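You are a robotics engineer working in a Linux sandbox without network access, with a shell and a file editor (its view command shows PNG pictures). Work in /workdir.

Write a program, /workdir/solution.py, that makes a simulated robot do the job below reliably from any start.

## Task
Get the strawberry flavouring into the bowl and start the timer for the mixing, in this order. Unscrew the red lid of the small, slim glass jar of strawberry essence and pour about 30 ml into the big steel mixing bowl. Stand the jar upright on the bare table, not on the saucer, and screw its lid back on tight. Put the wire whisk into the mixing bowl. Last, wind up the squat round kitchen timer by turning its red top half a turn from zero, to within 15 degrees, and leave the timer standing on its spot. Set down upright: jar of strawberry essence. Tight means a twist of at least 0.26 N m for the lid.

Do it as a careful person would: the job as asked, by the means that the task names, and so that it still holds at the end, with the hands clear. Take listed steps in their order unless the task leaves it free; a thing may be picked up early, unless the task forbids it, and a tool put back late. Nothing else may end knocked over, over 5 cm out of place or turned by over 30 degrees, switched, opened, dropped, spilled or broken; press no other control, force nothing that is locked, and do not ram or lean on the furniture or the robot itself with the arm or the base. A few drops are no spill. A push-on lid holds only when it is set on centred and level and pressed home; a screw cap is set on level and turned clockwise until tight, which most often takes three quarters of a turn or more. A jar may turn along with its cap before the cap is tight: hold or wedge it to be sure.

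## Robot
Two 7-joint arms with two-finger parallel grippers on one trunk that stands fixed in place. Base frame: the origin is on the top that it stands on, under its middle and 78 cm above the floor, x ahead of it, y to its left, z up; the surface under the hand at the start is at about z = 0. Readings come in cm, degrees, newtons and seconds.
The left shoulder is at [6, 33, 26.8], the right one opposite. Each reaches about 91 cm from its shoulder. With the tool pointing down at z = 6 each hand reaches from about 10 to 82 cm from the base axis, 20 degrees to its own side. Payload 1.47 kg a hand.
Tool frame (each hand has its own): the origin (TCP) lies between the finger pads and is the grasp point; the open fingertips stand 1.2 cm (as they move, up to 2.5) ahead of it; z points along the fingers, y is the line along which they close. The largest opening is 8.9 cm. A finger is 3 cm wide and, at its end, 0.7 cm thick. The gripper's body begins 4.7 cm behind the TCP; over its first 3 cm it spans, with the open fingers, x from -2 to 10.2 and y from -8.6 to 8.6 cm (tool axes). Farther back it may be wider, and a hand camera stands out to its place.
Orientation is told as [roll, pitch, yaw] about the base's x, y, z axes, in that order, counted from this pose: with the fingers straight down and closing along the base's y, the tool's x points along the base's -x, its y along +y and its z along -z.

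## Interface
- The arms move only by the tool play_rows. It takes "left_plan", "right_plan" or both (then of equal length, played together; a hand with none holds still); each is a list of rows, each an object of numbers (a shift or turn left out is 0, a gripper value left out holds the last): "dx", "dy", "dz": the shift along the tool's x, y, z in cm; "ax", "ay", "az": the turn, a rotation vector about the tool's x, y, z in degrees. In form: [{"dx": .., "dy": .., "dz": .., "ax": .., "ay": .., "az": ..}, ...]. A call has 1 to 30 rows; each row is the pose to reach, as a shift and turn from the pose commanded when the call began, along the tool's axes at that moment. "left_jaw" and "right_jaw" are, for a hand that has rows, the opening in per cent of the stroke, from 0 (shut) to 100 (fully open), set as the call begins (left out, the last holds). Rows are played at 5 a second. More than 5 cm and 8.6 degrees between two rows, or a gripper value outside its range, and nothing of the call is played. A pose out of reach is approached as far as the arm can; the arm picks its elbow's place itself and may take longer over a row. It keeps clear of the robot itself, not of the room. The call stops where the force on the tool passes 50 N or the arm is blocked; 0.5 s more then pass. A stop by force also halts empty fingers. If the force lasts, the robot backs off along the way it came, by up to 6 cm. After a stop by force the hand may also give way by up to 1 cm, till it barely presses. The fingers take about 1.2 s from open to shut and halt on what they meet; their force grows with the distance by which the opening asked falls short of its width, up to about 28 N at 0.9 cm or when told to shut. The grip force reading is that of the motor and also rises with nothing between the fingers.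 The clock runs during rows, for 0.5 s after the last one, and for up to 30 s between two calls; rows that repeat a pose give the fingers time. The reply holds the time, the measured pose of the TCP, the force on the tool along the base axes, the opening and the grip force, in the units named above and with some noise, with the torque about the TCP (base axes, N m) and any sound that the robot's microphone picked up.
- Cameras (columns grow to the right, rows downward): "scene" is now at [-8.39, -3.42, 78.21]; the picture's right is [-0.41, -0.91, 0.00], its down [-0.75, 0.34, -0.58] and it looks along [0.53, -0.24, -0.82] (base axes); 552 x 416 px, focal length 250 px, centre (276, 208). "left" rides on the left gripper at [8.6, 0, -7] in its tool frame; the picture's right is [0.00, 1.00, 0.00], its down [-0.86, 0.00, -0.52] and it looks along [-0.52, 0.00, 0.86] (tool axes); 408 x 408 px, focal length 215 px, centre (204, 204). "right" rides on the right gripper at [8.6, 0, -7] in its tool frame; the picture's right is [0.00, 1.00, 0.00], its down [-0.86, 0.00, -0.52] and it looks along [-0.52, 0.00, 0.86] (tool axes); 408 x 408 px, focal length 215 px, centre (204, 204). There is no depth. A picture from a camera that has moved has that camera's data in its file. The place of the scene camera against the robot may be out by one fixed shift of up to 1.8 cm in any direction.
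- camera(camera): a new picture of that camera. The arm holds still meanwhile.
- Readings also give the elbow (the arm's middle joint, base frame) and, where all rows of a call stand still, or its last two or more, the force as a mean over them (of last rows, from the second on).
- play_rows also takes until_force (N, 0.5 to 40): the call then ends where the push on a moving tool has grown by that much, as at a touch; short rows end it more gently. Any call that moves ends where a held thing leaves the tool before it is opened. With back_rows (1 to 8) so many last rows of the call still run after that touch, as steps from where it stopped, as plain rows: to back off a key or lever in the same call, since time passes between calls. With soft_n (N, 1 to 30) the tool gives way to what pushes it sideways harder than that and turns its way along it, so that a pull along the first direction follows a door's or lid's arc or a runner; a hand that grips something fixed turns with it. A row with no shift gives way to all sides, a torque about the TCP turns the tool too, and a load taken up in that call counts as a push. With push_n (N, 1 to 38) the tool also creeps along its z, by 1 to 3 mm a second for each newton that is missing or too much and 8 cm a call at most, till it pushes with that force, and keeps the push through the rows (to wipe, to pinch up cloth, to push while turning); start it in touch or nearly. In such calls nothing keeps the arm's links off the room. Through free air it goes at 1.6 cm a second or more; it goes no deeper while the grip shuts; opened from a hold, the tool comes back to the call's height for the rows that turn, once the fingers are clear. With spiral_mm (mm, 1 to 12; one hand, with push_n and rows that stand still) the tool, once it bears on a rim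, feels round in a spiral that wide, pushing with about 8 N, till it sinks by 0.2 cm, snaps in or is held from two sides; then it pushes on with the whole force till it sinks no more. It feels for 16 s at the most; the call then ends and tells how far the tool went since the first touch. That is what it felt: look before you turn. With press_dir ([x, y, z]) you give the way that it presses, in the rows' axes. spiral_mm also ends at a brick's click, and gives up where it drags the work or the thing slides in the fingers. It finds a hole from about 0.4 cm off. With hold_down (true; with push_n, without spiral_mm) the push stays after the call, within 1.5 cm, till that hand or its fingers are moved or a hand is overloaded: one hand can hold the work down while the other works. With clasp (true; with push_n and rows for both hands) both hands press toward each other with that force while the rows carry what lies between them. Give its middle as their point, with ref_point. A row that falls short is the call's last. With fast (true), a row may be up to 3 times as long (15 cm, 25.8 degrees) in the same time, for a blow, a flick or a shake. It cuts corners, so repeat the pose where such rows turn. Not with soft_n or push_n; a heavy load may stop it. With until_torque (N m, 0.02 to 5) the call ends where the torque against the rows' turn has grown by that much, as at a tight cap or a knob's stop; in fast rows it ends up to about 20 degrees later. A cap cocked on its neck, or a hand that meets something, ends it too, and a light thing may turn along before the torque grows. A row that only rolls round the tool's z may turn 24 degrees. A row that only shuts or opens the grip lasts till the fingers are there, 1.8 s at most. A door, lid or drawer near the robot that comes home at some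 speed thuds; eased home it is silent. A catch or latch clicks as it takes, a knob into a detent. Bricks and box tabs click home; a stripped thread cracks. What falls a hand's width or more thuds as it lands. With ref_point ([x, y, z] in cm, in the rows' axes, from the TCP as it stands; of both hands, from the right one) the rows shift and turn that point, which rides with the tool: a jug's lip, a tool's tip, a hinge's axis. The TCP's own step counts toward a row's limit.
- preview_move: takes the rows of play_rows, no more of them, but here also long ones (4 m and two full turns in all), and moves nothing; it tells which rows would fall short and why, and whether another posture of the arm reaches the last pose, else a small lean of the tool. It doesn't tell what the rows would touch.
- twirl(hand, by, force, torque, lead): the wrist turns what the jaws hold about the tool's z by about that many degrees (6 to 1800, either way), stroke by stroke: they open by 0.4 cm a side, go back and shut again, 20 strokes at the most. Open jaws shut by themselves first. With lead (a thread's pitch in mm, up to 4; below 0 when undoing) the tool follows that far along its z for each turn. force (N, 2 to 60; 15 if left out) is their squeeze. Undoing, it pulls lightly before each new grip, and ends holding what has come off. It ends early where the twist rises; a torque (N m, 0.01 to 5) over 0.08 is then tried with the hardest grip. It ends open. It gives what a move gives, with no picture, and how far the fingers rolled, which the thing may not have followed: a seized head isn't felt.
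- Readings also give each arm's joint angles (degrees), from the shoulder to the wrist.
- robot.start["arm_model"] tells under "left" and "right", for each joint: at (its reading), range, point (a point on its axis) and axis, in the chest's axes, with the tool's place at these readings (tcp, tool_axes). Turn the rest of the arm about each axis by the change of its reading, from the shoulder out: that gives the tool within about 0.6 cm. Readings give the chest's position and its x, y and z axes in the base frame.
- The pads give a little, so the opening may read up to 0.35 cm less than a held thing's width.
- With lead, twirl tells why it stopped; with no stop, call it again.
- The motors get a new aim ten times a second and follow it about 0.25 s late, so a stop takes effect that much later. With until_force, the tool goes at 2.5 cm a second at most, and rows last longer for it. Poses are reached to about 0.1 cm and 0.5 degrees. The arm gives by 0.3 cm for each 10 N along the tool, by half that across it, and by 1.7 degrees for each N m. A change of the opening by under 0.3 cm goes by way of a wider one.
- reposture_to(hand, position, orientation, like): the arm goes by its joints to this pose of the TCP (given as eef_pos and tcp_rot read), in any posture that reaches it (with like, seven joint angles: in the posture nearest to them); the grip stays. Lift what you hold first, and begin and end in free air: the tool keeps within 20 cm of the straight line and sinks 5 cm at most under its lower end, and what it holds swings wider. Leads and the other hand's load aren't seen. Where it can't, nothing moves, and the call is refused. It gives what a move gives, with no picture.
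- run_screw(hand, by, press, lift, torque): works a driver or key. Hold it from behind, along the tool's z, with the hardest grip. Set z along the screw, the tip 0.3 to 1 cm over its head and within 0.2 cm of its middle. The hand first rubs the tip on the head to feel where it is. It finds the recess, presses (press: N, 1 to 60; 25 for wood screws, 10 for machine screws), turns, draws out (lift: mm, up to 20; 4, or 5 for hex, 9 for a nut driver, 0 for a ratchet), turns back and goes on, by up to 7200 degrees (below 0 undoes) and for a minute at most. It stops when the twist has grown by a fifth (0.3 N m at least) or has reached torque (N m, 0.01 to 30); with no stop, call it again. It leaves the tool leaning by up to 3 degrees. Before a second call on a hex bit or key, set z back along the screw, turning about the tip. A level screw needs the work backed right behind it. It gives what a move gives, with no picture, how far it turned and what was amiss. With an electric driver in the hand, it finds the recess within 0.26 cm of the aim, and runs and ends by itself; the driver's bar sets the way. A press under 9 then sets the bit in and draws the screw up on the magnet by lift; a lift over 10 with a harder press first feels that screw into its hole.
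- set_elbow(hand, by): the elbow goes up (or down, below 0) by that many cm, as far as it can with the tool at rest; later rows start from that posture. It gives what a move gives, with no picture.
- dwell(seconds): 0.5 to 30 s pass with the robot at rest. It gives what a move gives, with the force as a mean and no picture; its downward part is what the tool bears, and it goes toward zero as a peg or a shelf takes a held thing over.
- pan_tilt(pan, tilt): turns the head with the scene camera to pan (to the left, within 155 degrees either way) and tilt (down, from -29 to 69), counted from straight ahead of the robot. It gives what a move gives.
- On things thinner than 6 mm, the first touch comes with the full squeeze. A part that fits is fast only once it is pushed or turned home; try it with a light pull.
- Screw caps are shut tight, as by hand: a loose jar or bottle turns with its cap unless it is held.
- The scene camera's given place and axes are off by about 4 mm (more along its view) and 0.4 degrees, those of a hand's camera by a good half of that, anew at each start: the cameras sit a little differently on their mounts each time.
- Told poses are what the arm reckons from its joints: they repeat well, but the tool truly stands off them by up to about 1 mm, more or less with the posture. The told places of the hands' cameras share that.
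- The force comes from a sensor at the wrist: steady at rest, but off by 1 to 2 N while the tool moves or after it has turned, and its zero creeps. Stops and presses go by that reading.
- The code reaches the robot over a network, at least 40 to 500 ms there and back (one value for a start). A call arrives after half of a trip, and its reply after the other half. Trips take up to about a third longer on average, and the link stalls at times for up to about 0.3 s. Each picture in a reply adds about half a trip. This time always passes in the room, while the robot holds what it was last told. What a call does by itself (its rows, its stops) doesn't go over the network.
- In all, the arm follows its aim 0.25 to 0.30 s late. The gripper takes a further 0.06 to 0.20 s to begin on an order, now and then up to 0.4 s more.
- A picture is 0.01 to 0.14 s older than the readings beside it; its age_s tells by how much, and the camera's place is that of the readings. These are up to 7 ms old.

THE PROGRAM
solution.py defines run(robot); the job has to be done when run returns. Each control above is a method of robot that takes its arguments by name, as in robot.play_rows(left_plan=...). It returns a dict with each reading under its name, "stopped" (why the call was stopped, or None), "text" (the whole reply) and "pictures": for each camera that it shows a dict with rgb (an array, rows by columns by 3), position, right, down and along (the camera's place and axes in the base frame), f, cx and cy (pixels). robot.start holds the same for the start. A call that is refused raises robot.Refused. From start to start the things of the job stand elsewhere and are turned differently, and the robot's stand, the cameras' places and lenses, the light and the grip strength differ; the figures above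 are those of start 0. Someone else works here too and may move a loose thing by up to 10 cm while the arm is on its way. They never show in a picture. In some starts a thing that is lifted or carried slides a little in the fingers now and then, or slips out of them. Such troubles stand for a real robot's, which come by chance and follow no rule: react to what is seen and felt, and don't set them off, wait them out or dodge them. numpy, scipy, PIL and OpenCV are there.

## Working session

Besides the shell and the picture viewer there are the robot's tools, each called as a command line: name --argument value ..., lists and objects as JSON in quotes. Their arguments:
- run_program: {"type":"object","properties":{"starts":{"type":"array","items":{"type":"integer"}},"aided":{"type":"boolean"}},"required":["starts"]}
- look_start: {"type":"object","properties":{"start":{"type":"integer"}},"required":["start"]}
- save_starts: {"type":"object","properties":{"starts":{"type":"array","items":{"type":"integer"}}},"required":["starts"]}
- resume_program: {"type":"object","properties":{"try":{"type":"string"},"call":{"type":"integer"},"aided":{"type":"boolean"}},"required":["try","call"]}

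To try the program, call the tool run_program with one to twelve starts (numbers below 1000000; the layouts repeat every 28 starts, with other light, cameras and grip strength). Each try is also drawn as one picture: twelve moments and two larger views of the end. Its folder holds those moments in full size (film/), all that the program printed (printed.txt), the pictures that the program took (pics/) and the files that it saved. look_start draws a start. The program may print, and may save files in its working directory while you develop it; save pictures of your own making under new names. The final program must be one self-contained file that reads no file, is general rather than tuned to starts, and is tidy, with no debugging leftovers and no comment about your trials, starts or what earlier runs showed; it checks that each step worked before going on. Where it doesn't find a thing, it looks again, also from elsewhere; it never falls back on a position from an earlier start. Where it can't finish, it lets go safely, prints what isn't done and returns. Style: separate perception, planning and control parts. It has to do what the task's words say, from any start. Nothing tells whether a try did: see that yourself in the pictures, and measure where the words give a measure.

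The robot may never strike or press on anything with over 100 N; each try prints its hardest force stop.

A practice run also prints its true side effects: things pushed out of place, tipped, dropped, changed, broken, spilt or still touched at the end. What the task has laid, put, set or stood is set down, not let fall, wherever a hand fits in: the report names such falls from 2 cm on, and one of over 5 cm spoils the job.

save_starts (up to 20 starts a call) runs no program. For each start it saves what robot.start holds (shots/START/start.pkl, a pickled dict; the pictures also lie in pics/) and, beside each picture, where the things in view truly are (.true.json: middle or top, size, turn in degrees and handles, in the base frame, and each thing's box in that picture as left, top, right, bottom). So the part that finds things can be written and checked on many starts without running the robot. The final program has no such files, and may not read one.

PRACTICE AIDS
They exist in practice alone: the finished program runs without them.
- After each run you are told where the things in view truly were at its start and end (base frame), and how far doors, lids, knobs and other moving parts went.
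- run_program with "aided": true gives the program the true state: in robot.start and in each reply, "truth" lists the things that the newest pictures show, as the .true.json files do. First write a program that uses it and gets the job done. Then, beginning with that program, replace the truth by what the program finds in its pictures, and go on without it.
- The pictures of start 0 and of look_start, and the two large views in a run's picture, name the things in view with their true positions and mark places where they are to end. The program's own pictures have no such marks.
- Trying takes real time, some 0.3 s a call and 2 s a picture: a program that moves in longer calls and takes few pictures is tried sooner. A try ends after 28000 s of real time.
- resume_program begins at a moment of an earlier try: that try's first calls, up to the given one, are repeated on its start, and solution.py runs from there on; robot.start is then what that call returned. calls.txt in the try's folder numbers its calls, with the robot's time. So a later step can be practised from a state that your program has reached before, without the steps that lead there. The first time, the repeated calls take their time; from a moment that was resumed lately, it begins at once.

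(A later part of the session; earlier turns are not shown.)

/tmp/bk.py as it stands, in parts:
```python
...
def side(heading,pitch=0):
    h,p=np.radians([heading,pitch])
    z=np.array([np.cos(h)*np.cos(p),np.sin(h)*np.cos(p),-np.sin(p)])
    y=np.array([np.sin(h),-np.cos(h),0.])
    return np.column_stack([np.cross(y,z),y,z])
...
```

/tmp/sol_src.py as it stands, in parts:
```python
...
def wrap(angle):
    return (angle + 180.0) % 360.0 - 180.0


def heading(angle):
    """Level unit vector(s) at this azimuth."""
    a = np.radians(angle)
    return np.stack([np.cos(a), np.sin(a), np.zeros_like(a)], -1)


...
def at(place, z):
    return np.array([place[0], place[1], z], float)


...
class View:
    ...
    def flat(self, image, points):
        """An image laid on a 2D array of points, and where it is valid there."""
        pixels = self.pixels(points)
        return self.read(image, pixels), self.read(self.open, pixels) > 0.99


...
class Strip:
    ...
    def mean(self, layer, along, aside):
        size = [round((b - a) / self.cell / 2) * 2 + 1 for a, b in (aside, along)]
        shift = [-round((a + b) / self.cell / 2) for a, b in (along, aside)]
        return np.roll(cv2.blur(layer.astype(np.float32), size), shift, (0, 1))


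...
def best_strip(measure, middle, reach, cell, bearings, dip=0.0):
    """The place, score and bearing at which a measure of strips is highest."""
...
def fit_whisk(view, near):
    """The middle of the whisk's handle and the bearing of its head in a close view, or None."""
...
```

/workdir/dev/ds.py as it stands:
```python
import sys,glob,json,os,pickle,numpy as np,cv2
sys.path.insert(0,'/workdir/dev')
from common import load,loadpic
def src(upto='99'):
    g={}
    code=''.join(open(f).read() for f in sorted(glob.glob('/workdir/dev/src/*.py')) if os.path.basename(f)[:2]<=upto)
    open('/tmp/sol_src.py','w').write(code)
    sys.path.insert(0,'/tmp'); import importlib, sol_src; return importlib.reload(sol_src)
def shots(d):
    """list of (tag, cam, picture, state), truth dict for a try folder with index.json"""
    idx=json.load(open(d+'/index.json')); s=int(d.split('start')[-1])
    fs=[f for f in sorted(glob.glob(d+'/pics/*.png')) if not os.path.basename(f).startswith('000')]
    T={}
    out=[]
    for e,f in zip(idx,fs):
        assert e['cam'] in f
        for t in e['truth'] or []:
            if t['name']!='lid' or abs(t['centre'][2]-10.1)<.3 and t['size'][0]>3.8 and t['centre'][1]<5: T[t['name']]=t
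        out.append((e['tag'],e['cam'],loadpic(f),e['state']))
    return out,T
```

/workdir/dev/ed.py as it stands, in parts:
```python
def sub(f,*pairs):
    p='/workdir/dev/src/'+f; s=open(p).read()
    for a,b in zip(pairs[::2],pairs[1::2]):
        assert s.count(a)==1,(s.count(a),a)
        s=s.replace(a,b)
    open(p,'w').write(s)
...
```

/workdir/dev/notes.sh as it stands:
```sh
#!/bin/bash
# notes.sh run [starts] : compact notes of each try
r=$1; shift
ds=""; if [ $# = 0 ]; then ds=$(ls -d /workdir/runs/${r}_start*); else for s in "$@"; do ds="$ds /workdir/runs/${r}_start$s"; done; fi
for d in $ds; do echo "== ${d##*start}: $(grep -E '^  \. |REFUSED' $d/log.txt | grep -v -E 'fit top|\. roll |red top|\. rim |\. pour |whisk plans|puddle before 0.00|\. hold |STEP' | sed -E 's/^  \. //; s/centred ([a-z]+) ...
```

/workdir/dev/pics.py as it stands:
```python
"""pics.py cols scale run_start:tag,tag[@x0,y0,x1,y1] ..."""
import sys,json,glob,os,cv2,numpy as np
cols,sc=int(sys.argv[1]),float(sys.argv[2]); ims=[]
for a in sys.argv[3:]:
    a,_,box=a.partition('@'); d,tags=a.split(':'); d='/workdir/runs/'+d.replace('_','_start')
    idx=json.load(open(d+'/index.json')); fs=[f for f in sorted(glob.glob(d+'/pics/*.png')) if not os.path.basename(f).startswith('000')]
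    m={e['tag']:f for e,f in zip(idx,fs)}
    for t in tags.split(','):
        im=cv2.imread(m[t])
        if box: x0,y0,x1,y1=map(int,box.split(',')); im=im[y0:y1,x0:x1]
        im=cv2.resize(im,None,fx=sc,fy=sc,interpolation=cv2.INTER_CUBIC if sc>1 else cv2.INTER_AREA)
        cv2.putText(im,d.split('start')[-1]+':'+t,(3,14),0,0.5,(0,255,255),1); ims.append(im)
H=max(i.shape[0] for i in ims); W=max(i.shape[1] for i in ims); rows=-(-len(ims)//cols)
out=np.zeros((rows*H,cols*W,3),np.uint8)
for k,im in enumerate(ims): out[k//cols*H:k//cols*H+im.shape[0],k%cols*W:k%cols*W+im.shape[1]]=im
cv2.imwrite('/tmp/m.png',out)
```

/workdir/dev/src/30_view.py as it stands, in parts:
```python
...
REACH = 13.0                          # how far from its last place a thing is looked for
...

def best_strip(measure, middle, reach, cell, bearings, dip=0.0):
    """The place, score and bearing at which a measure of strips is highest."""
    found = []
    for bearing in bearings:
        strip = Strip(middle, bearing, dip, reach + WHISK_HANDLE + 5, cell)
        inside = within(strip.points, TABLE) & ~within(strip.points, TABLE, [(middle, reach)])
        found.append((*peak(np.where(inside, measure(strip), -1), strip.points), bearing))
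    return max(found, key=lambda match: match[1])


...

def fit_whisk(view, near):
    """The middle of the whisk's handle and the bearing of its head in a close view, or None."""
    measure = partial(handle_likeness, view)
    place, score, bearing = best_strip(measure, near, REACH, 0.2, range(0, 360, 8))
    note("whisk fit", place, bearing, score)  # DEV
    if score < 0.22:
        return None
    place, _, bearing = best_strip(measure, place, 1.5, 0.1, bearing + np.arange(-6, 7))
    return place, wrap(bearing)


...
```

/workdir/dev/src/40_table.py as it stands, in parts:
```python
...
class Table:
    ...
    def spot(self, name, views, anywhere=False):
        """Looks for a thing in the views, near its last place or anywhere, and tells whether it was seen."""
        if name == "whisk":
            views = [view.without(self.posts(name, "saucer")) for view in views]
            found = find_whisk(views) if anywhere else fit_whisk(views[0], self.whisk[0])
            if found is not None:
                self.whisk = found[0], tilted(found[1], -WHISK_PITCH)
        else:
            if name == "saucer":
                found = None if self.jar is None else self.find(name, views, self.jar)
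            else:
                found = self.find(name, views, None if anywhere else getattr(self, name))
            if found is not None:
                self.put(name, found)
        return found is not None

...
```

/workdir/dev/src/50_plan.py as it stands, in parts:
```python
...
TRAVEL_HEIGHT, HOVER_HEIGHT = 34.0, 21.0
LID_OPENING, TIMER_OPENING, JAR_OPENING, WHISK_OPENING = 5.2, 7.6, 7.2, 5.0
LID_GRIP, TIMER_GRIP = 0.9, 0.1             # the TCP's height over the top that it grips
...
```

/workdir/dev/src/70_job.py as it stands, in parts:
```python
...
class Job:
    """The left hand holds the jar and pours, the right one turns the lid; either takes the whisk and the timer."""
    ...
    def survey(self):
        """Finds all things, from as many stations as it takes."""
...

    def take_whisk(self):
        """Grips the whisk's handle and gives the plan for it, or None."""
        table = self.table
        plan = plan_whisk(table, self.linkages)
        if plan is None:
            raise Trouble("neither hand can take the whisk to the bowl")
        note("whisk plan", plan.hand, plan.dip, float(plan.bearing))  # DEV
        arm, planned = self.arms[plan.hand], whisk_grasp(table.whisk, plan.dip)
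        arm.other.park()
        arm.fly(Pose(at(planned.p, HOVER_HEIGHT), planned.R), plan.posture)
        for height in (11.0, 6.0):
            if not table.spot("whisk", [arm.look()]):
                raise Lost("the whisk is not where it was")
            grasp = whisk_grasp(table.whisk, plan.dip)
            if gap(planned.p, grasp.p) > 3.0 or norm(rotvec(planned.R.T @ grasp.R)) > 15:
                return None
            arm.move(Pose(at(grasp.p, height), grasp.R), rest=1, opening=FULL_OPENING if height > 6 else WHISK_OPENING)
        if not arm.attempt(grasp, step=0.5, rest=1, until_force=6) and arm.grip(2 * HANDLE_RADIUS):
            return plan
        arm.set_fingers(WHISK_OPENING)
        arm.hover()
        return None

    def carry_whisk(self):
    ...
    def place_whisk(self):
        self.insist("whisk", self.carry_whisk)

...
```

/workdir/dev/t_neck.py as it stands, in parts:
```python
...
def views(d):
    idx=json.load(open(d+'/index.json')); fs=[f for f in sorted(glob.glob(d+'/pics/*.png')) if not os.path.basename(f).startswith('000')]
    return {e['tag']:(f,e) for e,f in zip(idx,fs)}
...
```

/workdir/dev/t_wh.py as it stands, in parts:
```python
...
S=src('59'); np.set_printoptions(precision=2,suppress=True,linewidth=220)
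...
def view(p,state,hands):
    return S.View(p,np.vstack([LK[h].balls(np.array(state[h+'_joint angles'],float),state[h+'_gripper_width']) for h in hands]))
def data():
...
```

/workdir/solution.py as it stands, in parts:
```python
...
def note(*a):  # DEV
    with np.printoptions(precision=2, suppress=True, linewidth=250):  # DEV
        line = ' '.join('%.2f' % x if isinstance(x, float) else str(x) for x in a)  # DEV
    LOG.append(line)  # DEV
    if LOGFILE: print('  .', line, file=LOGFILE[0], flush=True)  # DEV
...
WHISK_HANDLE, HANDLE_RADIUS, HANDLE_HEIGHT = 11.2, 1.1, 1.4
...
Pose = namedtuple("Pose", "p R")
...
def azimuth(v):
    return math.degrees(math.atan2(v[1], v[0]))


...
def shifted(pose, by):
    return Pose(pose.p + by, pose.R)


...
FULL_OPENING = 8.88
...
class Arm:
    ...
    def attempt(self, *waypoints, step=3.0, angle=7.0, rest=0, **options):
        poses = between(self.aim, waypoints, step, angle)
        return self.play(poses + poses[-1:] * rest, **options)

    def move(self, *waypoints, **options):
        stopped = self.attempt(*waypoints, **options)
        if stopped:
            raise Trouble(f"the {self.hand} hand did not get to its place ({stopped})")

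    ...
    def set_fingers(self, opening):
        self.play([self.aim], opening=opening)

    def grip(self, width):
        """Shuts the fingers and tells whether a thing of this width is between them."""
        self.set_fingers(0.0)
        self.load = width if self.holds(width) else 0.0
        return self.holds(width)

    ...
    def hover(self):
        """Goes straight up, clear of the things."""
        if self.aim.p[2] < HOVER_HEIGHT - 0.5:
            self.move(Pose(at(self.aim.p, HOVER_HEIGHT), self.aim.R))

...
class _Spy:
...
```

View /tmp/m.png

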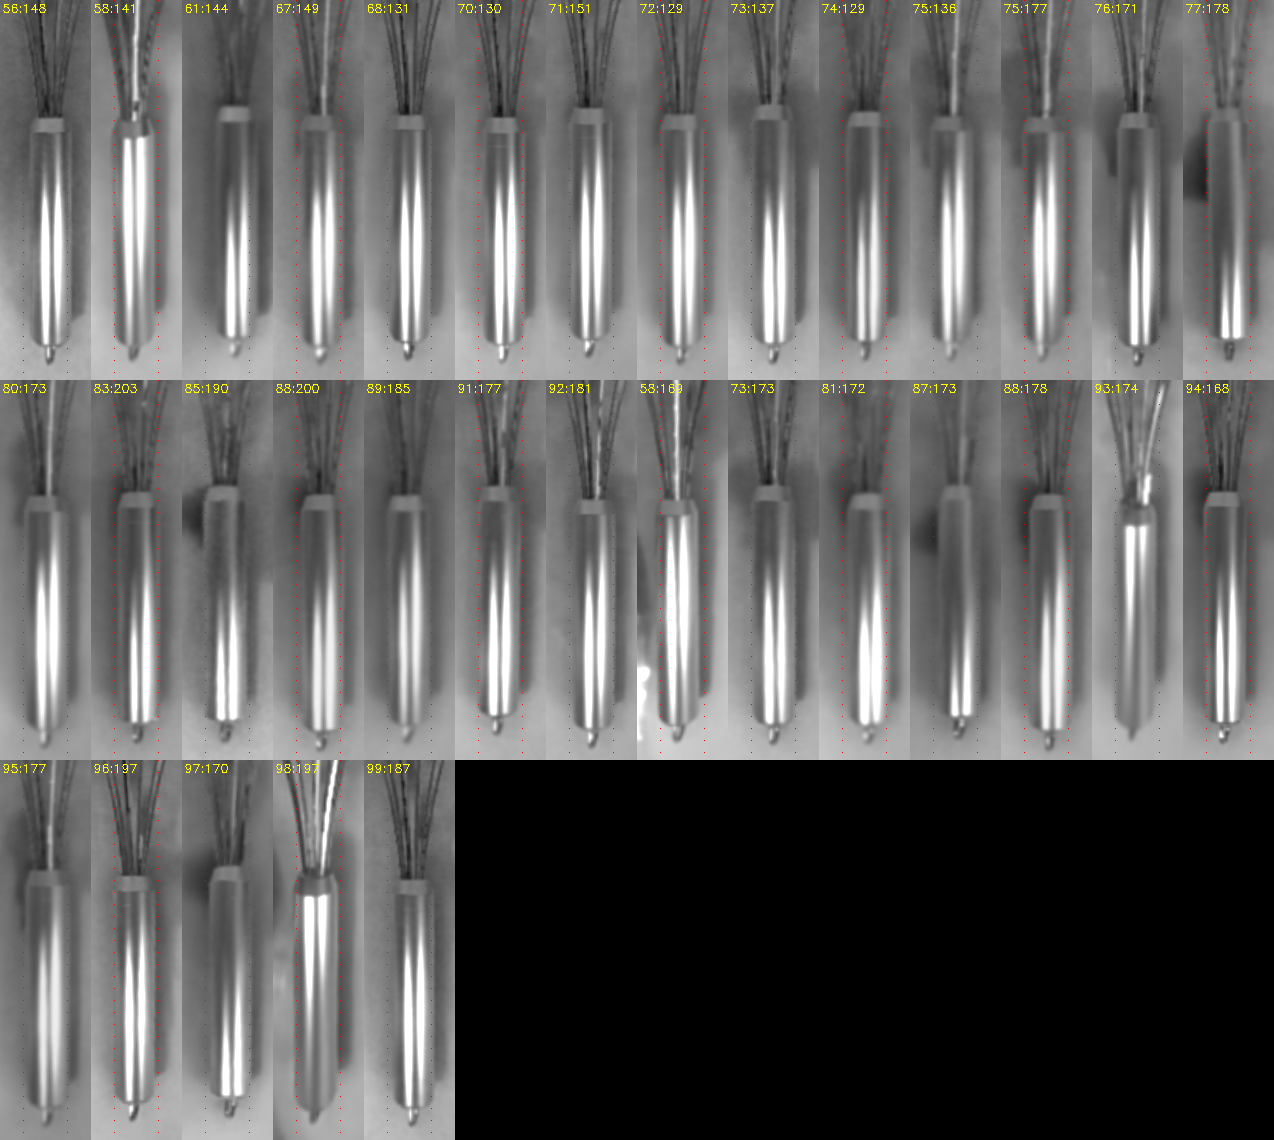

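```bash
cd /workdir/dev && export OMP_NUM_THREADS=1 && cat > t_wh4.py <<'EOF'
from t_wh import *
from functools import partial
D=[d for d in data() if d[0][:3]>='013']
def sym(view,strip,faint=0.7,ahead=0,n=10):
    shade,_=view.flat(view.shade,strip.points)
    slope=np.gradient(shade,strip.cell,axis=1); slope/=np.hypot(slope,faint)
    mirrored=sum(-np.roll(slope,k,1)*np.roll(slope,-k,1) for k in range(1,n+1))/n
    return strip.mean(mirrored,(-5.6,5.6+ahead),(0,0))
res={}
for n,v,c,yaw,z in D:
    ax=S.heading(yaw+0.6); mid=S.at(c-8*ax-0.11*S.heading(yaw+90),1.4)
    f=S.fit_whisk(v,mid)
    if f is None: continue
    def err(p,b): return (float((p-1.6*S.heading(b)-mid)@S.heading(yaw+90.6)), S.wrap(b-yaw-.6))
    res.setdefault((z<13,'old'),[]).append(err(*f))
    for key in ((0.7,0,10),(0.3,0,10),(0.3,4,10),(0.7,4,10),(0.15,0,10)):
        p,s,b=S.best_strip(partial(sym,v,faint=key[0],ahead=key[1],n=key[2]),f[0],0.5,0.1,f[1]+np.arange(-7,8))
        res.setdefault((z<13,key),[]).append(err(p,b))
for k,e in sorted(res.items(),key=str):
    e=np.array(e); print(k,len(e),'mean',e.mean(0),'std',e.std(0),'max',np.abs(e-e.mean(0)).max(0))
EOF
python t_wh4.py
```

```text
(False, 'old') 46 mean [-0.15  6.64] std [ 0.47 36.68] max [  2.   171.76]
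(False, (0.15, 0, 10)) 46 mean [-0.09 -8.17] std [ 0.41 36.14] max [  1.25 169.43]
(False, (0.3, 0, 10)) 46 mean [-0.06 -8.12] std [ 0.4  36.15] max [  1.28 169.48]
(False, (0.3, 4, 10)) 46 mean [-0.09 -7.88] std [ 0.41 36.32] max [  1.39 170.72]
(False, (0.7, 0, 10)) 46 mean [-0.11 -8.1 ] std [ 0.4  35.83] max [  1.33 169.5 ]
(False, (0.7, 4, 10)) 46 mean [-0.09 -8.03] std [ 0.4  36.18] max [  1.39 169.57]
(True, 'old') 33 mean [ -0.24 -12.12] std [ 0.24 41.72] max [  0.67 166.48]
(True, (0.15, 0, 10)) 33 mean [-0.07 -0.39] std [ 0.26 44.2 ] max [  0.51 179.79]
(True, (0.3, 0, 10)) 33 mean [-0.1  -0.24] std [ 0.33 44.2 ] max [  1.17 179.64]
(True, (0.3, 4, 10)) 33 mean [ -0.1  -10.99] std [ 0.27 42.71] max [  0.65 168.61]
(True, (0.7, 0, 10)) 33 mean [-0.08 -0.12] std [ 0.25 44.2 ] max [  0.51 179.52]
(True, (0.7, 4, 10)) 33 mean [ -0.08 -10.81] std [ 0.24 42.77] max [  0.67 168.79]
```

```bash
cd /workdir/dev && export OMP_NUM_THREADS=1 && cat > t_wh4.py <<'EOF'
from t_wh import *
from functools import partial
D=[d for d in data() if d[0][:3]>='013']
def sym(view,strip,faint=0.7,ahead=0,n=10):
    shade,_=view.flat(view.shade,strip.points)
    slope=np.gradient(shade,strip.cell,axis=1); slope/=np.hypot(slope,faint)
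    mirrored=sum(-np.roll(slope,k,1)*np.roll(slope,-k,1) for k in range(1,n+1))/n
    return strip.mean(mirrored,(-5.6,5.6+ahead),(0,0))
res={}
for n,v,c,yaw,z in D:
    ax=S.heading(yaw+0.6); mid=S.at(c-8*ax-0.11*S.heading(yaw+90),1.4)
    m=partial(S.handle_likeness,v)
    p,sc,b=S.best_strip(m,mid,13,0.2,yaw+np.arange(-64,65,8))
    p0,sc0,b0=S.best_strip(m,mid,13,0.2,yaw+180+np.arange(-64,65,8))
    if sc<0.3 or sc0>sc*0.8: print(n,z,'%.2f rev %.2f'%(sc,sc0),p-mid,b-yaw)
    p,_,b=S.best_strip(m,p,1.5,0.1,b+np.arange(-6,7)); f=(p,b)
    def err(p,b): return (float((p-1.6*S.heading(b)-mid)@S.heading(yaw+90.6)), S.wrap(b-yaw-.6),float((p-mid)@ax))
    res.setdefault((z<13,'old'),[]).append(err(*f))
    for key in ((0.7,0,10),(0.3,0,10),(0.7,4,10),(1.5,4,10),(0.7,4,8)):
        p,s,b=S.best_strip(partial(sym,v,faint=key[0],ahead=key[1],n=key[2]),f[0],0.5,0.1,f[1]+np.arange(-7,8))
        res.setdefault((z<13,key),[]).append(err(p,b))
for k,e in sorted(res.items(),key=str):
    e=np.array(e); print(k,len(e),'mean',e.mean(0),'std',e.std(0),'max',np.abs(e-e.mean(0)).max(0))
EOF
python t_wh4.py
```

```text
013_start58:141 11.02 0.34 rev 0.34 [ 0.59 -0.08  0.  ] -8.0
016_start75:191 29.12 0.30 rev 0.31 [-6.01  0.12  0.  ] -16.0
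016_start76:185 29.67 0.37 rev 0.31 [-8.23 -1.69  0.  ] -8.0
016_start77:191 30.38 0.26 rev 0.34 [-6.4 -0.8  0. ] 8.0
018_start93:174 11.04 0.24 rev 0.15 [ 2.66 -0.23  0.  ] 8.0
018_start98:197 10.92 0.27 rev 0.37 [ 2.42 -1.16  0.  ] 0.0
(False, 'old') 46 mean [-0.1  -1.38 -0.19] std [0.56 3.47 2.81] max [ 1.93 14.22 14.1 ]
(False, (0.3, 0, 10)) 46 mean [-0.04 -0.53 -0.36] std [0.43 1.81 2.8 ] max [ 1.69  8.07 13.93]
(False, (0.7, 0, 10)) 46 mean [-0.08 -0.58 -0.41] std [0.43 1.81 2.78] max [ 1.64  8.02 13.88]
(False, (0.7, 4, 10)) 46 mean [-0.06 -0.3  -0.4 ] std [0.42 2.32 2.76] max [ 1.55  8.7  14.09]
(False, (0.7, 4, 8)) 46 mean [-0.07 -0.36 -0.36] std [0.43 1.59 2.78] max [ 1.72  8.24 14.13]
(False, (1.5, 4, 10)) 46 mean [-0.06 -0.4  -0.38] std [0.42 2.3  2.76] max [ 1.55  8.8  14.11]
(True, 'old') 33 mean [-0.24 -1.75  0.61] std [0.23 2.45 0.46] max [0.55 5.15 2.14]
(True, (0.3, 0, 10)) 33 mean [-0.09 -0.21  0.44] std [0.33 0.92 0.52] max [1.17 2.39 2.31]
(True, (0.7, 0, 10)) 33 mean [-0.08 -0.08  0.45] std [0.25 0.78 0.55] max [0.51 2.52 2.3 ]
(True, (0.7, 4, 10)) 33 mean [-0.09  0.07  0.58] std [0.23 1.39 0.58] max [0.66 6.33 2.56]
(True, (0.7, 4, 8)) 33 mean [-0.09 -0.15  0.6 ] std [0.22 0.7  0.51] max [0.66 2.55 1.76]
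(True, (1.5, 4, 10)) 33 mean [-0.08 -0.15  0.54] std [0.2  0.56 0.52] max [0.48 1.55 2.32]
```

```bash
cd /workdir/dev && python - <<'EOF'
from ed import *
sub('30_view.py',
'''def best_strip(measure''','''def handle_symmetry(view, strip):
    """The handle's highlights and edges, and the wires that leave it, lie mirrored about its axis."""
    slope = np.gradient(view.flat(view.shade, strip.points)[0], strip.cell, axis=1)
    slope /= np.hypot(slope, 1.5)
    mirrored = sum(-np.roll(slope, k, 1) * np.roll(slope, -k, 1) for k in range(1, round(HANDLE_RADIUS / strip.cell)))
    return strip.mean(mirrored, (-WHISK_HANDLE / 2, WHISK_HANDLE / 2 + 4), (0, 0))


def best_strip(measure''',
'''def fit_whisk(view, near):
    """The middle of the whisk's handle and the bearing of its head in a close view, or None."""
    measure = partial(handle_likeness, view)
    place, score, bearing = best_strip(measure, near, REACH, 0.2, range(0, 360, 8))
''','''def fit_whisk(view, middle, axis):
    """The middle of the whisk's handle and the bearing of its head in a close view, near this line; or None."""
    measure = partial(handle_likeness, view)
    place, score, bearing = best_strip(measure, middle, REACH, 0.2, azimuth(axis) + np.arange(-64, 65, 8))
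''',
'''    place, _, bearing = best_strip(measure, place, 1.5, 0.1, bearing + np.arange(-6, 7))
    return''','''    place, _, bearing = best_strip(measure, place, 1.5, 0.1, bearing + np.arange(-6, 7, 2))
    place, _, bearing = best_strip(partial(handle_symmetry, view), place, 0.5, 0.1, bearing + np.arange(-7, 8))
    return''')
sub('40_table.py','fit_whisk(views[0], self.whisk[0])','fit_whisk(views[0], *self.whisk)')
sub('50_plan.py','WHISK_OPENING = 5.2, 7.6, 7.2, 5.0','WHISK_OPENING = 5.2, 7.6, 7.2, 3.3')
sub('70_job.py',
'''            arm.move(Pose(at(grasp.p, height), grasp.R), rest=1, opening=FULL_OPENING if height > 6 else WHISK_OPENING)
        if not arm.attempt(grasp, step=0.5, rest=1, until_force=6) and arm.grip(2 * HANDLE_RADIUS):
            return plan
        arm.set_fingers(WHISK_OPENING)
        arm.hover()
        return None
''','''            arm.move(Pose(at(grasp.p, height), grasp.R), rest=1, opening=FULL_OPENING if height > 6 else WHISK_OPENING)
        if self.straddle_whisk(arm, grasp) and arm.grip(2 * HANDLE_RADIUS):
            return plan
        arm.set_fingers(WHISK_OPENING)
        arm.hover()
        return None
''',
'''    def take_whisk(self):''','''    @staticmethod
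    def straddle_whisk(arm, grasp):
        """Lowers the fingers beside the handle; where one lands on something, it tries a little to either side."""
        for aside in (0.0, 0.45, -0.45):
            pose = shifted(grasp, aside * grasp.R[:, 1])
            arm.move(Pose(at(arm.aim.p, 6.0), pose.R), Pose(at(pose.p, 6.0), pose.R), rest=1)
            stopped = arm.attempt(pose, step=0.4, rest=1, until_force=5)
            note("straddle", aside, bool(stopped), float(arm.pose.p[2] - pose.p[2]))  # DEV
            if not stopped or arm.pose.p[2] < pose.p[2] + 0.3:
                return True
        return False

    def take_whisk(self):''')
EOF
cat > /workdir/dev/only_whisk.py <<'EOF'

def run(robot):
    job = Job(_Spy(robot))
    job.table.saucer = at((80, 40), 2)
    job.survey(); note('clutter', len(job.table.clutter))
    job.place_whisk()
EOF
cd /workdir && dev/build.sh dev && cat dev/only_whisk.py >> solution.py; grep -n "pic\|STEP\|whisk fit" runs/018_start58/log.txt | sed -n '/STEP put/,$p' | head -14;  grep -n "pic\|STEP\|whisk fit" runs/018_start98/log.txt | sed -n '/STEP put/,$p' | head -14; sed -n '170,176p' runs/018_start58/calls.txt | cut -c1-120
```

```text
1689 solution.py
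368:  . STEP put the whisk into the bowl
375:167 pic right
376:  . whisk fit [50.18 12.02  1.4 ] 0 0.35
379:169 pic right
380:  . whisk fit [45.97 14.72  1.4 ] 0 0.36
387:174 pic right
388:  . whisk fit [45.87 14.53  1.4 ] 0 0.37
390:176 pic right
391:  . whisk fit [45.97 14.43  1.4 ] 0 0.35
402:184 pic right
403:  . whisk fit [46.06 14.64  1.4 ] 0 0.35
405:186 pic right
406:  . whisk fit [45.88 14.02  1.4 ] 352 0.35
417:194 pic right
469:  . STEP put the whisk into the bowl
476:195 pic right
477:  . whisk fit [47.94  8.93  1.4 ] 0 0.46
480:197 pic right
482:  . whisk fit [39.05 11.52  1.4 ] 184 0.34
490:203 pic left
491:  . whisk fit [40.84 11.43  1.4 ] 0 0.39
498:208 pic right
499:  . whisk fit [40.74 11.53  1.4 ] 0 0.53
501:210 pic right
502:  . whisk fit [40.64 11.53  1.4 ] 0 0.48
513:218 pic right
514:  . whisk fit [40.85 11.43  1.4 ] 0 0.52
516:220 pic right
170 318.3 s play_rows
171 319.7 s play_rows
172 320.6 s reposture_to
173 322.2 s play_rows
174 322.3 s camera
175 325.1 s play_rows
176 325.1 s camera
```

resume_program --try "018_start58" --call 173 --aided true

```text
start 58: the program ran to its end; ended at 439 s after 67 calls; force stops 0; side effects: none; picture: runs/019_start58/film.png
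truly, at the start (base frame, cm): jar of strawberry essence middle [32.7, -23.0, 5.6], turned -90.0 degrees; steel mixing bowl middle [56.7, -15.0, 6.3], turned -90.0 degrees; work table top [32.0, 20.0, 0.0], turned -90.0 degrees; whisk middle [57.6, 12.2, 2.7], turned 0.0 degrees; dial middle [29.1, -8.0, 4.8], turned to 0.0 degrees (shut 0.0, open 355.0); lid middle [32.7, -23.0, 10.1], turned -90.0 degrees; rose middle [39.8, -41.2, 4.0], turned -90.0 degrees; lid middle [73.2, 18.0, 26.8], turned -90.0 degrees; saucer middle [32.7, -23.0, 1.0], turned -90.0 degrees; leafy cutting middle [39.9, -44.3, 4.3], turned -90.0 degrees; kitchen timer middle [29.1, -8.0, 1.7], turned 120.0 degrees; small glass middle [40.0, -42.0, 2.3], turned -90.0 degrees
truly, at the end (base frame, cm): jar of strawberry essence middle [14.1, 0.5, 5.0], turned -89.0 degrees; steel mixing bowl middle [56.8, -15.0, 6.3], turned -90.0 degrees; work table top [32.0, 20.0, 0.0], turned -90.0 degrees; whisk middle [51.8, -16.8, 9.9], turned 18.0 degrees; dial middle [29.1, -8.0, 4.8], turned to 0.0 degrees (shut 0.0, open 355.0); saucer middle [32.7, -23.0, 1.0], turned -90.0 degrees; rose middle [39.8, -41.2, 4.0], turned -90.0 degrees; kitchen timer middle [29.1, -8.0, 1.7], turned 120.0 degrees; leafy cutting middle [39.9, -44.3, 4.3], turned -90.0 degrees; sieve middle [39.3, 25.7, 2.7], turned -141.0 degrees; small glass middle [40.0, -42.0, 2.3], turned -90.0 degrees; glass plate middle [43.8, 27.8, 1.1], turned -88.0 degrees; lid middle [73.2, 18.0, 26.8], turned -90.0 degrees; spoon middle [42.7, 51.5, 0.9], turned 6.0 degrees; lid middle [14.1, 0.5, 9.5], turned -145.0 degrees; lid middle [71.7, 38.0, 9.5], turned -85.0 degrees
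truly, parts that move: dial turns from 0 (shut) to 355 (open) degrees: 0 at the start, 0 to 0 on the way, 0 at the end
```

resume_program --try "018_start98" --call 207 --aided true

```text
start 98: the program ran to its end; ended at 624 s after 91 calls; force stops 0; side effects: none; picture: runs/020_start98/film.png
truly, at the start (base frame, cm): jar of strawberry essence middle [30.0, -25.9, 5.6], turned -90.0 degrees; steel mixing bowl middle [54.0, -17.9, 6.3], turned -90.0 degrees; work table top [32.0, 20.0, 0.0], turned -90.0 degrees; whisk middle [55.0, 9.3, 2.7], turned 0.0 degrees; dial middle [35.4, -6.0, 4.8], turned to 0.0 degrees (shut 0.0, open 355.0); lid middle [30.0, -25.9, 10.1], turned -90.0 degrees; rose middle [39.8, -41.2, 4.0], turned -90.0 degrees; leafy cutting middle [39.9, -44.3, 4.3], turned -90.0 degrees; lid middle [70.5, 15.1, 26.8], turned -90.0 degrees; saucer middle [30.0, -25.9, 1.0], turned -90.0 degrees; small glass middle [40.0, -42.0, 2.3], turned -90.0 degrees; kitchen timer middle [35.4, -6.0, 1.7], turned -162.0 degrees; sieve middle [36.6, 22.7, 2.7], turned -146.0 degrees; glass plate middle [41.2, 24.5, 1.1], turned -90.0 degrees; sunflower oil bottle middle [70.5, 15.1, 13.7], turned -90.0 degrees
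truly, at the end (base frame, cm): jar of strawberry essence middle [13.9, -2.5, 5.0], turned -86.0 degrees; steel mixing bowl middle [54.0, -17.9, 6.3], turned -90.0 degrees; work table top [32.0, 20.0, 0.0], turned -90.0 degrees; whisk middle [48.8, -19.4, 9.8], turned 16.0 degrees; dial middle [35.4, -6.0, 4.8], turned to 0.0 degrees (shut 0.0, open 355.0); rose middle [39.8, -41.2, 4.0], turned -90.0 degrees; saucer middle [30.0, -25.9, 1.0], turned -90.0 degrees; kitchen timer middle [35.4, -6.0, 1.7], turned -162.0 degrees; leafy cutting middle [39.9, -44.3, 4.3], turned -90.0 degrees; small glass middle [40.0, -42.0, 2.3], turned -90.0 degrees; sieve middle [36.7, 22.7, 2.7], turned -145.0 degrees; glass plate middle [41.2, 24.5, 1.1], turned -90.0 degrees; spoon middle [40.0, 48.6, 0.9], turned 6.0 degrees; lid middle [70.5, 15.1, 26.8], turned -90.0 degrees; lid middle [13.9, -2.5, 9.5], turned -143.0 degrees; lid middle [69.0, 35.1, 9.5], turned -85.0 degrees
truly, parts that move: dial turns from 0 (shut) to 355 (open) degrees: 0 at the start, 0 to 0 on the way, 0 at the end
```

```bash
cd /workdir && dev/notes.sh 019; dev/notes.sh 020; grep -v "    T " runs/020_start98/log.txt | cut -c1-170 | sed -n '/whisk plan /,$p' | head -70
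```

```text
== 58: whisk [46.3 14.35 1.4 ] 0 1.47;clutter 138;whisk plan right 75 19.11;whisk fit [45.87 14.72 1.4 ] 4 0.37;whisk fit [45.67 14.52 1.4 ] 1 0.41;straddle 0 True 0.72;straddle 0.45 True 0.71;straddle -0.45 True 1.14;whisk plan right 65 19.11;whisk fit [45.95 14.73 1.4 ] 1 0.35;whisk fit [45.87 14.08 1.4 ] -7 0.36;straddle 0 True 0.59;straddle 0.45 True 0.43;straddle -0.45 True 0.57;whisk plan right 65 19.11;whisk fit [45.82 14.37 1.4 ] -6 0.39;whisk fit [45.92 14.87 1.4 ] 1 0.35;straddle 0 True 0.59;straddle 0.45 False -0.05;whisk down True [-0.1 -0.03 -0.43];in bowl 0.47;
== 98: whisk [40.7 10.85 1.4 ] 0 1.46;clutter 195;whisk plan right 75 17.16;whisk fit [40.88 11.6 1.4 ] 2 0.46;whisk fit [40.49 11.39 1.4 ] 1 0.52;straddle 0 True 0.72;straddle 0.45 False 0.04;LOST the right hand lost what it held;whisk [38.95 10.85 1.4 ] 0 1.47;whisk plan right 75 17.16;whisk fit [39.51 11.22 1.4 ] 2 0.48;whisk fit [39.21 11.11 1.4 ] 1 0.50;straddle 0 False 0.04;LOST the right hand lost what it held;whisk [37.55 10.85 1.4 ] 0 1.42;whisk plan right 75 17.16;whisk fit [38.36 11.22 1.4 ] -2 0.49;whisk fit [38.16 11.13 1.4 ] 0 0.51;straddle 0 False -0.06;whisk down True [0.04 -0.08 -1.1 ];in bowl 0.43;
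  . whisk plan right 75 17.16
15 466.2 repo  L [39.76,36.75,37.16] [-0.4,-0.3,179.1] w8.88 g0.1 F[-2.6,0.5,0.3] M[-0.07,-0.37,0.0] q[77,-53,-46,115,-37,105,33]
16 468.6 repo  R [37.62,11.19,34.0] [0.0,15.1,174.3] w8.88 g0.1 F[-1.3,-0.8,-1.0] M[0.28,-0.18,0.08] q[55,7,6,93,-15,75,69]
17 470.4 play {'right_jaw': 100.0} R [37.64,11.13,21.02] [0.0,15.1,174.0] w8.88 g0.1 F[-1.3,-0.6,-1.3] M[0.25,-0.2,0.08] q[54,10,6,110,-18,55,75]
18 pic right
  . whisk fit [40.88 11.6   1.4 ] 2.00 0.46
19 473.4 play {'right_jaw': 100.0} R [38.17,11.56,11.03] [0.3,14.9,-179.0] w8.88 g0.0 F[-1.5,-1.2,-1.1] M[0.35,-0.2,0.08] q[56,19,2,116,-21,39,72]
20 pic right
  . whisk fit [40.49 11.39  1.4 ] 1.00 0.52
21 475.8 play {'right_jaw': 37.16} R [38.29,11.55,5.99] [-0.1,15.1,-179.2] w3.35 g0.0 F[-1.3,-0.9,-0.7] M[0.31,-0.17,0.08] q[57,24,0,117,-24,32,76]
22 477.3 play  R [38.28,11.55,6.02] [-0.1,15.1,-179.2] w3.35 g0.0 F[-1.36,-0.97,-0.81] M[0.3,-0.17,0.08] q[57,24,0,117,-24,32,76]
23 479.7 play {'until_force': 5} R [38.24,11.54,3.82] [-0.1,15.1,-179.1] w3.35 g0.0 F[-0.6,-0.2,0.2] M[0.03,-0.08,0.01] q[57,27,0,117,-25,29,77]
    STOP stopped in row 8 (right hand): the force on the tool changed by as much as was asked; the commanded pose now lies on the row's line, as far along as t
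  . straddle 0.00 True 0.72
24 481.1 play  R [38.33,11.13,6.07] [0.1,15.0,-179.1] w3.35 g0.0 F[-0.2,0.3,0.0] M[-0.05,-0.03,-0.02] q[56,24,0,118,-24,32,76]
25 483.7 play {'until_force': 5} R [38.35,11.1,3.14] [0.1,15.0,-179.1] w3.35 g0.0 F[0.1,-0.3,0.0] M[0.03,0.0,0.01] q[57,28,-1,118,-26,28,78]
  . straddle 0.45 False 0.04
26 485.3 play {'right_jaw': 0.0} R [38.34,11.11,3.16] [0.1,15.0,-179.1] w2.05 g28.4 F[-0.01,-0.37,0.3] M[0.07,0.06,0.01] q[57,28,-1,118,-26,28,78]
27 487.6 play  R [34.31,11.52,6.15] [0.1,15.0,-179.1] w0.0 g22.5 F[-0.1,0.0,-0.1] M[0.0,-0.01,0.0] q[60,21,1,122,-25,32,81]
    STOP stopped in row 6 (right hand): the held thing left the tool; the commanded pose is now the measured one
  . LOST the right hand lost what it held
28 489.4 play  R [34.26,11.47,21.0] [0.1,14.9,-179.1] w0.0 g22.8 F[0.2,-0.6,-0.2] M[0.09,0.01,0.03] q[58,7,4,114,-17,53,71]
29 491.1 play  R [34.28,11.43,34.01] [0.1,14.9,-179.1] w0.0 g22.8 F[0.2,-0.5,-0.5] M[0.07,0.01,0.03] q[58,3,6,98,-14,73,66]
30 493.2 repo  R [39.75,-36.81,37.17] [0.0,-0.1,-179.2] w0.0 g22.8 F[0.4,-0.8,0.6] M[0.12,0.06,0.0] q[76,-54,-46,115,-37,105,33]
31 497.6 repo  L [21.98,20.04,37.97] [-0.1,-0.1,0.0] w8.88 g0.0 F[-2.4,-0.9,0.2] M[0.13,-0.34,-0.02] q[40,-51,0,132,0,100,-140]
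32 498.8 play {'left_jaw': 100.0} L [22.06,19.97,37.99] [-0.2,-0.1,0.1] w8.88 g0.1 F[-2.3,-0.8,0.5] M[0.11,-0.32,-0.02] q[40,-51,0,132,0,99,-140]
33 503.2 repo  R [22.0,-19.99,37.97] [0.1,0.0,-0.1] w0.0 g23.0 F[1.2,0.1,1.0] M[-0.14,0.14,-0.04] q[40,-51,0,132,0,100,-140]
34 504.5 play {'right_jaw': 100.0} R [22.0,-19.96,38.04] [0.1,-0.1,-0.1] w5.24 g0.0 F[1.3,0.2,1.0] M[-0.15,0.15,-0.04] q[40,-51,0,131,0,100,-140]
35 pic left
36 pic right
37 pic scene
38 509.9 repo  L [52.01,14.02,37.98] [-0.1,8.1,170.0] w8.88 g0.0 F[-3.2,0.6,-0.3] M[-0.08,-0.45,0.0] q[21,-2,2,97,-2,78,14]
39 511.1 play {'left_jaw': 100.0} L [52.0,14.0,38.01] [-0.1,8.1,170.0] w8.88 g0.1 F[-2.7,1.1,0.6] M[-0.15,-0.37,-0.02] q[21,-2,2,97,-2,78,14]
40 515.0 repo  R [54.04,-18.01,37.98] [-0.1,8.0,-169.9] w8.88 g0.0 F[0.0,-0.2,0.9] M[0.03,0.01,0.0] q[17,-1,0,96,-1,78,8]
41 516.2 play {'right_jaw': 100.0} R [54.0,-17.98,38.0] [-0.1,8.1,-169.8] w8.88 g0.1 F[-0.1,-0.6,0.7] M[0.07,0.0,0.01] q[17,-1,0,96,-1,78,8]
42 pic left
43 pic right
  . whisk [38.95 10.85  1.4 ] 0 1.47
  . whisk plans 25 2.19
  . whisk plan right 75 17.16
44 525.7 repo  L [39.79,36.66,37.12] [-0.3,0.1,179.3] w8.88 g0.0 F[-2.3,1.0,0.4] M[-0.15,-0.33,-0.01] q[76,-53,-46,115,-37,105,33]
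45 527.9 repo  R [37.25,10.84,34.0] [0.1,14.9,174.3] w8.88 g0.1 F[0.1,-0.4,0.2] M[0.06,0.03,0.02] q[54,6,6,94,-15,75,70]
46 529.8 play {'right_jaw': 100.0} R [37.29,10.83,21.01] [-0.1,15.2,173.6] w8.88 g0.0 F[0.2,0.1,0.6] M[-0.01,0.04,0.0] q[54,10,6,111,-18,55,76]
47 pic right
  . whisk fit [39.51 11.22  1.4 ] 2.00 0.48
48 532.7 play {'right_jaw': 100.0} R [37.13,11.27,11.01] [-0.2,15.3,-179.3] w8.88 g0.0 F[-0.1,-0.4,0.2] M[0.06,-0.02,0.02] q[57,17,2,118,-22,38,74]
49 pic right
  . whisk fit [39.21 11.11  1.4 ] 1.00 0.50
50 535.7 play {'right_jaw': 37.16} R [37.48,11.37,6.04] [0.0,15.1,179.8] w3.32 g0.0 F[0.0,-0.4,0.4] M[0.06,0.02,0.03] q[57,24,0,118,-24,32,78]
51 537.1 play  R [37.48,11.37,6.05] [0.0,15.1,179.8] w3.32 g0.1 F[0.16,-0.18,0.32] M[0.02,0.04,0.01] q[57,24,0,118,-24,32,78]
52 539.8 play {'until_force': 5} R [37.49,11.37,3.14] [0.0,15.1,179.8] w3.32 g0.0 F[0.1,-0.3,-0.1] M[0.05,0.01,0.0] q[58,27,-1,118,-26,29,80]
  . straddle 0.00 False 0.04
53 541.4 play {'right_jaw': 0.0} R [37.48,11.38,3.15] [0.0,15.1,179.8] w2.05 g27.8 F[-0.09,-0.27,-0.21] M[0.05,0.02,0.0] q[58,27,-1,118,-26,29,80]
54 543.5 play  R [33.47,11.41,6.12] [0.0,15.1,179.8] w0.0 g22.3 F[-0.2,0.0,-0.2] M[0.0,-0.03,-0.01] q[61,20,0,122,-26,32,83]
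    STOP stopped in row 5 (right hand): the held thing left the tool; the commanded pose is now the measured one
  . LOST the right hand lost what it held
55 545.4 play  R [33.45,11.33,21.01] [0.0,15.1,179.8] w0.0 g22.5 F[-0.4,-0.5,-0.3] M[0.07,-0.07,0.01] q[59,6,4,115,-17,53,73]
56 547.0 play  R [33.49,11.34,33.99] [0.0,15.1,179.8] w0.0 g22.3 F[0.2,-0.3,0.2] M[0.04,0.03,0.0] q[59,2,6,98,-14,73,68]
57 549.1 repo  R [39.79,-36.73,37.13] [0.4,-0.2,-179.4] w0.0 g22.6 F[0.2,0.0,0.4] M[0.0,0.01,-0.01] q[76,-53,-46,115,-37,105,33]
58 553.5 repo  L [21.97,19.98,37.95] [0.0,0.1,0.0] w8.88 g0.0 F[-2.0,0.0,0.5] M[0.01,-0.28,-0.02] q[40,-51,0,132,0,100,-140]
59 554.7 play {'left_jaw': 100.0} L [21.97,19.98,38.05] [0.0,0.1,0.1] w8.88 g0.0 F[-2.1,-0.1,0.5] M[0.01,-0.29,-0.02] q[40,-51,0,131,0,100,-140]
60 559.1 repo  R [22.05,-19.94,37.97] [0.0,-0.1,-0.1] w0.0 g22.2 F[1.2,0.1,0.9] M[-0.13,0.14,-0.03] q[40,-51,0,131,0,99,-140]
61 560.3 play {'right_jaw': 100.0} R [21.97,-20.07,38.11] [0.0,-0.1,-0.1] w5.48 g0.0 F[1.1,0.4,1.2] M[-0.17,0.13,-0.03] q[40,-51,-1,131,0,100,-140]
62 pic left
63 pic right
64 pic scene
65 565.7 repo  L [51.98,14.06,37.99] [0.2,7.9,170.0] w8.88 g0.1 F[-2.6,0.9,0.0] M[-0.12,-0.37,-0.01] q[22,-2,1,96,-2,78,13]
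66 567.0 play {'left_jaw': 100.0} L [52.03,13.92,37.98] [-0.3,8.1,169.8] w8.88 g0.1 F[-2.8,0.5,0.2] M[-0.07,-0.38,-0.01] q[22,-2,1,96,-2,78,14]
67 570.9 repo  R [53.99,-18.02,38.07] [-0.2,8.0,-169.9] w8.88 g0.1 F[0.0,-0.4,0.4] M[0.06,-0.01,0.0] q[17,-1,1,95,-1,78,8]
68 572.1 play {'right_jaw': 100.0} R [54.05,-17.92,37.92] [0.1,7.9,-170.0] w8.88 g0.0 F[0.2,-0.5,-0.1] M[0.09,0.02,0.0] q[17,-1,1,95,-1,78,8]
```

```bash
cd /workdir && cat runs/019_start58/log.txt | cut -c1-150 | sed -n '/whisk plan /,$p' | grep -v "STOP\|repo\|T lid\|T jar\|whisk plans" | sed -E 's/ q\[.*//' | head -64; rm -f /tmp/m.png; python dev/pics.py 3 1.1 019_58:$(grep "pic right" runs/019_start58/log.txt | awk '{print $1}' | tail -8 | head -6 | paste -sd,)
```

```text
  . whisk plan right 75 19.11
17 358.5 play {'right_jaw': 100.0} R [44.21,13.97,21.07] [-0.1,14.7,-175.9] w8.89 g0.0 F[-1.1,0.1,0.1] M[-0.03,-0.16,-0.05]
18 pic right
  . whisk fit [45.87 14.72  1.4 ] 4.00 0.37
19 360.8 play {'right_jaw': 100.0} R [43.11,14.72,11.06] [-0.3,14.8,-179.1] w8.89 g0.0 F[-1.1,0.1,0.3] M[-0.03,-0.16,-0.04]
20 pic right
  . whisk fit [45.67 14.52  1.4 ] 1.00 0.41
21 362.6 play {'right_jaw': 37.16} R [43.43,14.69,6.05] [-0.1,14.6,-179.2] w3.27 g0.1 F[-1.0,0.0,0.1] M[-0.02,-0.16,-0.04]
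22 363.9 play  R [43.43,14.71,6.09] [-0.1,14.6,-179.1] w3.27 g0.0 F[-1.08,0.13,0.12] M[-0.03,-0.18,-0.05]
23 366.1 play {'until_force': 5} R [43.43,14.69,3.82] [-0.3,14.7,-179.2] w3.27 g0.1 F[-0.1,-1.4,3.2] M[0.05,0.01,0.0]
  . straddle 0.00 True 0.72
24 367.3 play  R [43.51,14.26,5.98] [0.1,15.1,-179.1] w3.27 g0.2 F[-0.1,0.0,0.0] M[0.01,-0.02,0.0]
25 369.5 play {'until_force': 5} R [43.49,14.3,3.81] [0.1,15.0,-179.1] w3.27 g0.0 F[-0.4,-0.4,1.2] M[0.01,0.02,0.0]
  . straddle 0.45 True 0.71
26 370.7 play  R [43.45,15.12,5.97] [0.1,15.0,-179.1] w3.27 g0.1 F[0.0,-0.1,0.1] M[0.02,0.0,0.0]
27 372.7 play {'until_force': 5} R [43.51,15.0,4.24] [0.2,15.0,-179.1] w3.27 g0.0 F[0.1,-1.5,0.1] M[-0.04,-0.02,-0.01]
  . straddle -0.45 True 1.14
28 373.5 play {'right_jaw': 37.16} R [43.49,15.04,4.25] [0.2,15.1,-179.1] w3.27 g0.0 F[0.12,-1.53,0.32] M[-0.04,-0.02,-0.01]
29 375.3 play  R [43.46,14.97,20.95] [0.1,15.0,-179.1] w3.27 g0.0 F[-0.1,0.0,-0.3] M[-0.01,-0.03,0.0]
  . whisk plan right 65 19.11
30 377.4 play  R [41.47,11.83,33.93] [0.1,15.0,-179.1] w3.27 g0.0 F[0.3,0.1,-0.3] M[-0.02,0.03,0.0]
32 380.0 play {'right_jaw': 100.0} R [43.0,14.64,20.97] [0.0,24.6,-178.8] w8.85 g0.0 F[-0.1,0.0,0.2] M[0.0,-0.01,0.0]
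33 pic right
  . whisk fit [45.95 14.73  1.4 ] 1.00 0.35
34 382.5 play {'right_jaw': 100.0} R [42.93,14.65,11.0] [0.0,24.6,-178.8] w8.85 g0.0 F[0.2,0.1,0.2] M[-0.01,0.03,0.0]
35 pic right
  . whisk fit [45.87 14.08  1.4 ] -7.00 0.36
36 385.0 play {'right_jaw': 37.16} R [43.05,14.64,6.05] [0.0,24.5,-177.7] w3.27 g0.1 F[-0.1,0.1,0.1] M[-0.01,-0.01,0.0]
37 386.2 play  R [43.05,14.64,6.05] [0.0,24.5,-177.7] w3.27 g0.0 F[-0.02,0.07,0.06] M[-0.02,0.01,0.0]
38 388.5 play {'until_force': 5} R [43.06,14.72,3.79] [0.0,24.5,-177.8] w3.23 g0.0 F[0.4,-1.4,1.8] M[0.04,-0.03,-0.02]
  . straddle 0.00 True 0.59
39 389.7 play  R [43.18,14.26,5.92] [-0.1,25.2,-177.8] w3.27 g0.1 F[0.0,-0.1,-0.1] M[0.01,0.0,0.01]
40 392.1 play {'until_force': 5} R [43.24,14.29,3.63] [-0.4,25.4,-178.0] w3.27 g0.1 F[0.0,-0.1,0.2] M[0.02,0.0,0.01]
  . straddle 0.45 True 0.43
41 393.3 play  R [43.09,15.16,6.08] [0.1,25.1,-177.8] w3.27 g0.1 F[0.1,-0.5,0.1] M[0.08,0.01,0.03]
42 395.6 play {'until_force': 5} R [43.19,15.12,3.77] [0.1,25.1,-177.8] w3.27 g0.0 F[-0.2,-1.2,1.4] M[-0.01,-0.03,-0.02]
    T whisk [53.2, 15.0, 2.7] 0.0 0
  . straddle -0.45 True 0.57
43 396.4 play {'right_jaw': 37.16} R [43.18,15.1,3.77] [0.2,25.1,-177.8] w3.27 g0.2 F[-0.2,-1.35,1.08] M[-0.04,-0.02,-0.02]
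44 398.2 play  R [43.11,15.12,20.93] [0.1,25.1,-177.8] w3.27 g0.2 F[-0.4,0.4,-0.3] M[-0.06,-0.08,-0.02]
  . whisk plan right 65 19.11
45 400.3 play  R [42.94,14.83,33.92] [0.1,25.1,-177.8] w3.27 g0.0 F[-0.2,0.3,-0.1] M[-0.04,-0.02,-0.01]
47 402.8 play {'right_jaw': 100.0} R [43.13,14.65,21.03] [-0.2,24.9,-178.1] w8.89 g0.1 F[-0.3,0.2,-0.3] M[-0.02,-0.07,-0.01]
48 pic right
  . whisk fit [45.82 14.37  1.4 ] -6.00 0.39
49 405.2 play {'right_jaw': 100.0} R [42.72,14.87,11.02] [-0.2,24.8,-179.2] w8.89 g0.0 F[-0.2,0.1,0.2] M[-0.02,-0.02,-0.01]
50 pic right
  . whisk fit [45.92 14.87  1.4 ] 1.00 0.35
51 407.1 play {'right_jaw': 37.16} R [42.75,14.89,6.03] [0.0,24.7,-179.1] w3.27 g0.2 F[-0.2,0.4,0.0] M[-0.06,-0.04,-0.03]
52 408.3 play  R [42.75,14.88,6.05] [0.0,24.7,-179.1] w3.27 g0.0 F[-0.09,0.25,-0.01] M[-0.03,-0.02,-0.01]
53 410.6 play {'until_force': 5} R [42.75,14.86,3.79] [-0.1,24.7,-179.2] w3.27 g0.0 F[0.5,0.3,0.8] M[0.04,-0.01,-0.01]
  . straddle 0.00 True 0.59
54 411.8 play  R [42.78,14.34,5.98] [0.2,25.2,-179.1] w3.27 g0.0 F[-0.3,0.1,0.0] M[-0.01,-0.03,-0.01]
55 414.1 play {'until_force': 5} R [42.78,14.34,3.15] [0.3,25.2,-179.0] w3.23 g0.0 F[0.0,-0.2,-0.1] M[0.02,-0.02,0.01]
  . straddle 0.45 False -0.05
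56 415.6 play {'right_jaw': 0.0} R [42.78,14.37,3.19] [0.2,25.2,-179.0] w2.09 g27.9 F[-0.11,-0.11,0.05] M[0.02,-0.01,0.0]
    T whisk [53.2, 14.6, 2.7] 0.0 0
57 417.4 play  R [38.74,14.74,6.18] [0.3,25.0,-179.0] w2.05 g27.7 F[0.2,-0.1,-0.9] M[0.02,0.08,0.01]
    T whisk [49.1, 15.0, 5.6] 0.0 0
58 424.0 play  R [44.03,-19.79,23.99] [0.0,25.0,-161.3] w2.05 g27.8 F[-0.05,-0.36,-0.78] M[-0.01,0.07,0.0]
    T whisk [53.9, -16.4, 23.4] 18.0 1
59 424.8 play  R [44.03,-19.77,23.99] [0.0,25.0,-161.3] w2.05 g27.4 F[0.11,-0.13,-0.84] M[0.0,0.05,0.01]
    T whisk [53.9, -16.3, 23.4] 18.0 1
60 pic right
```

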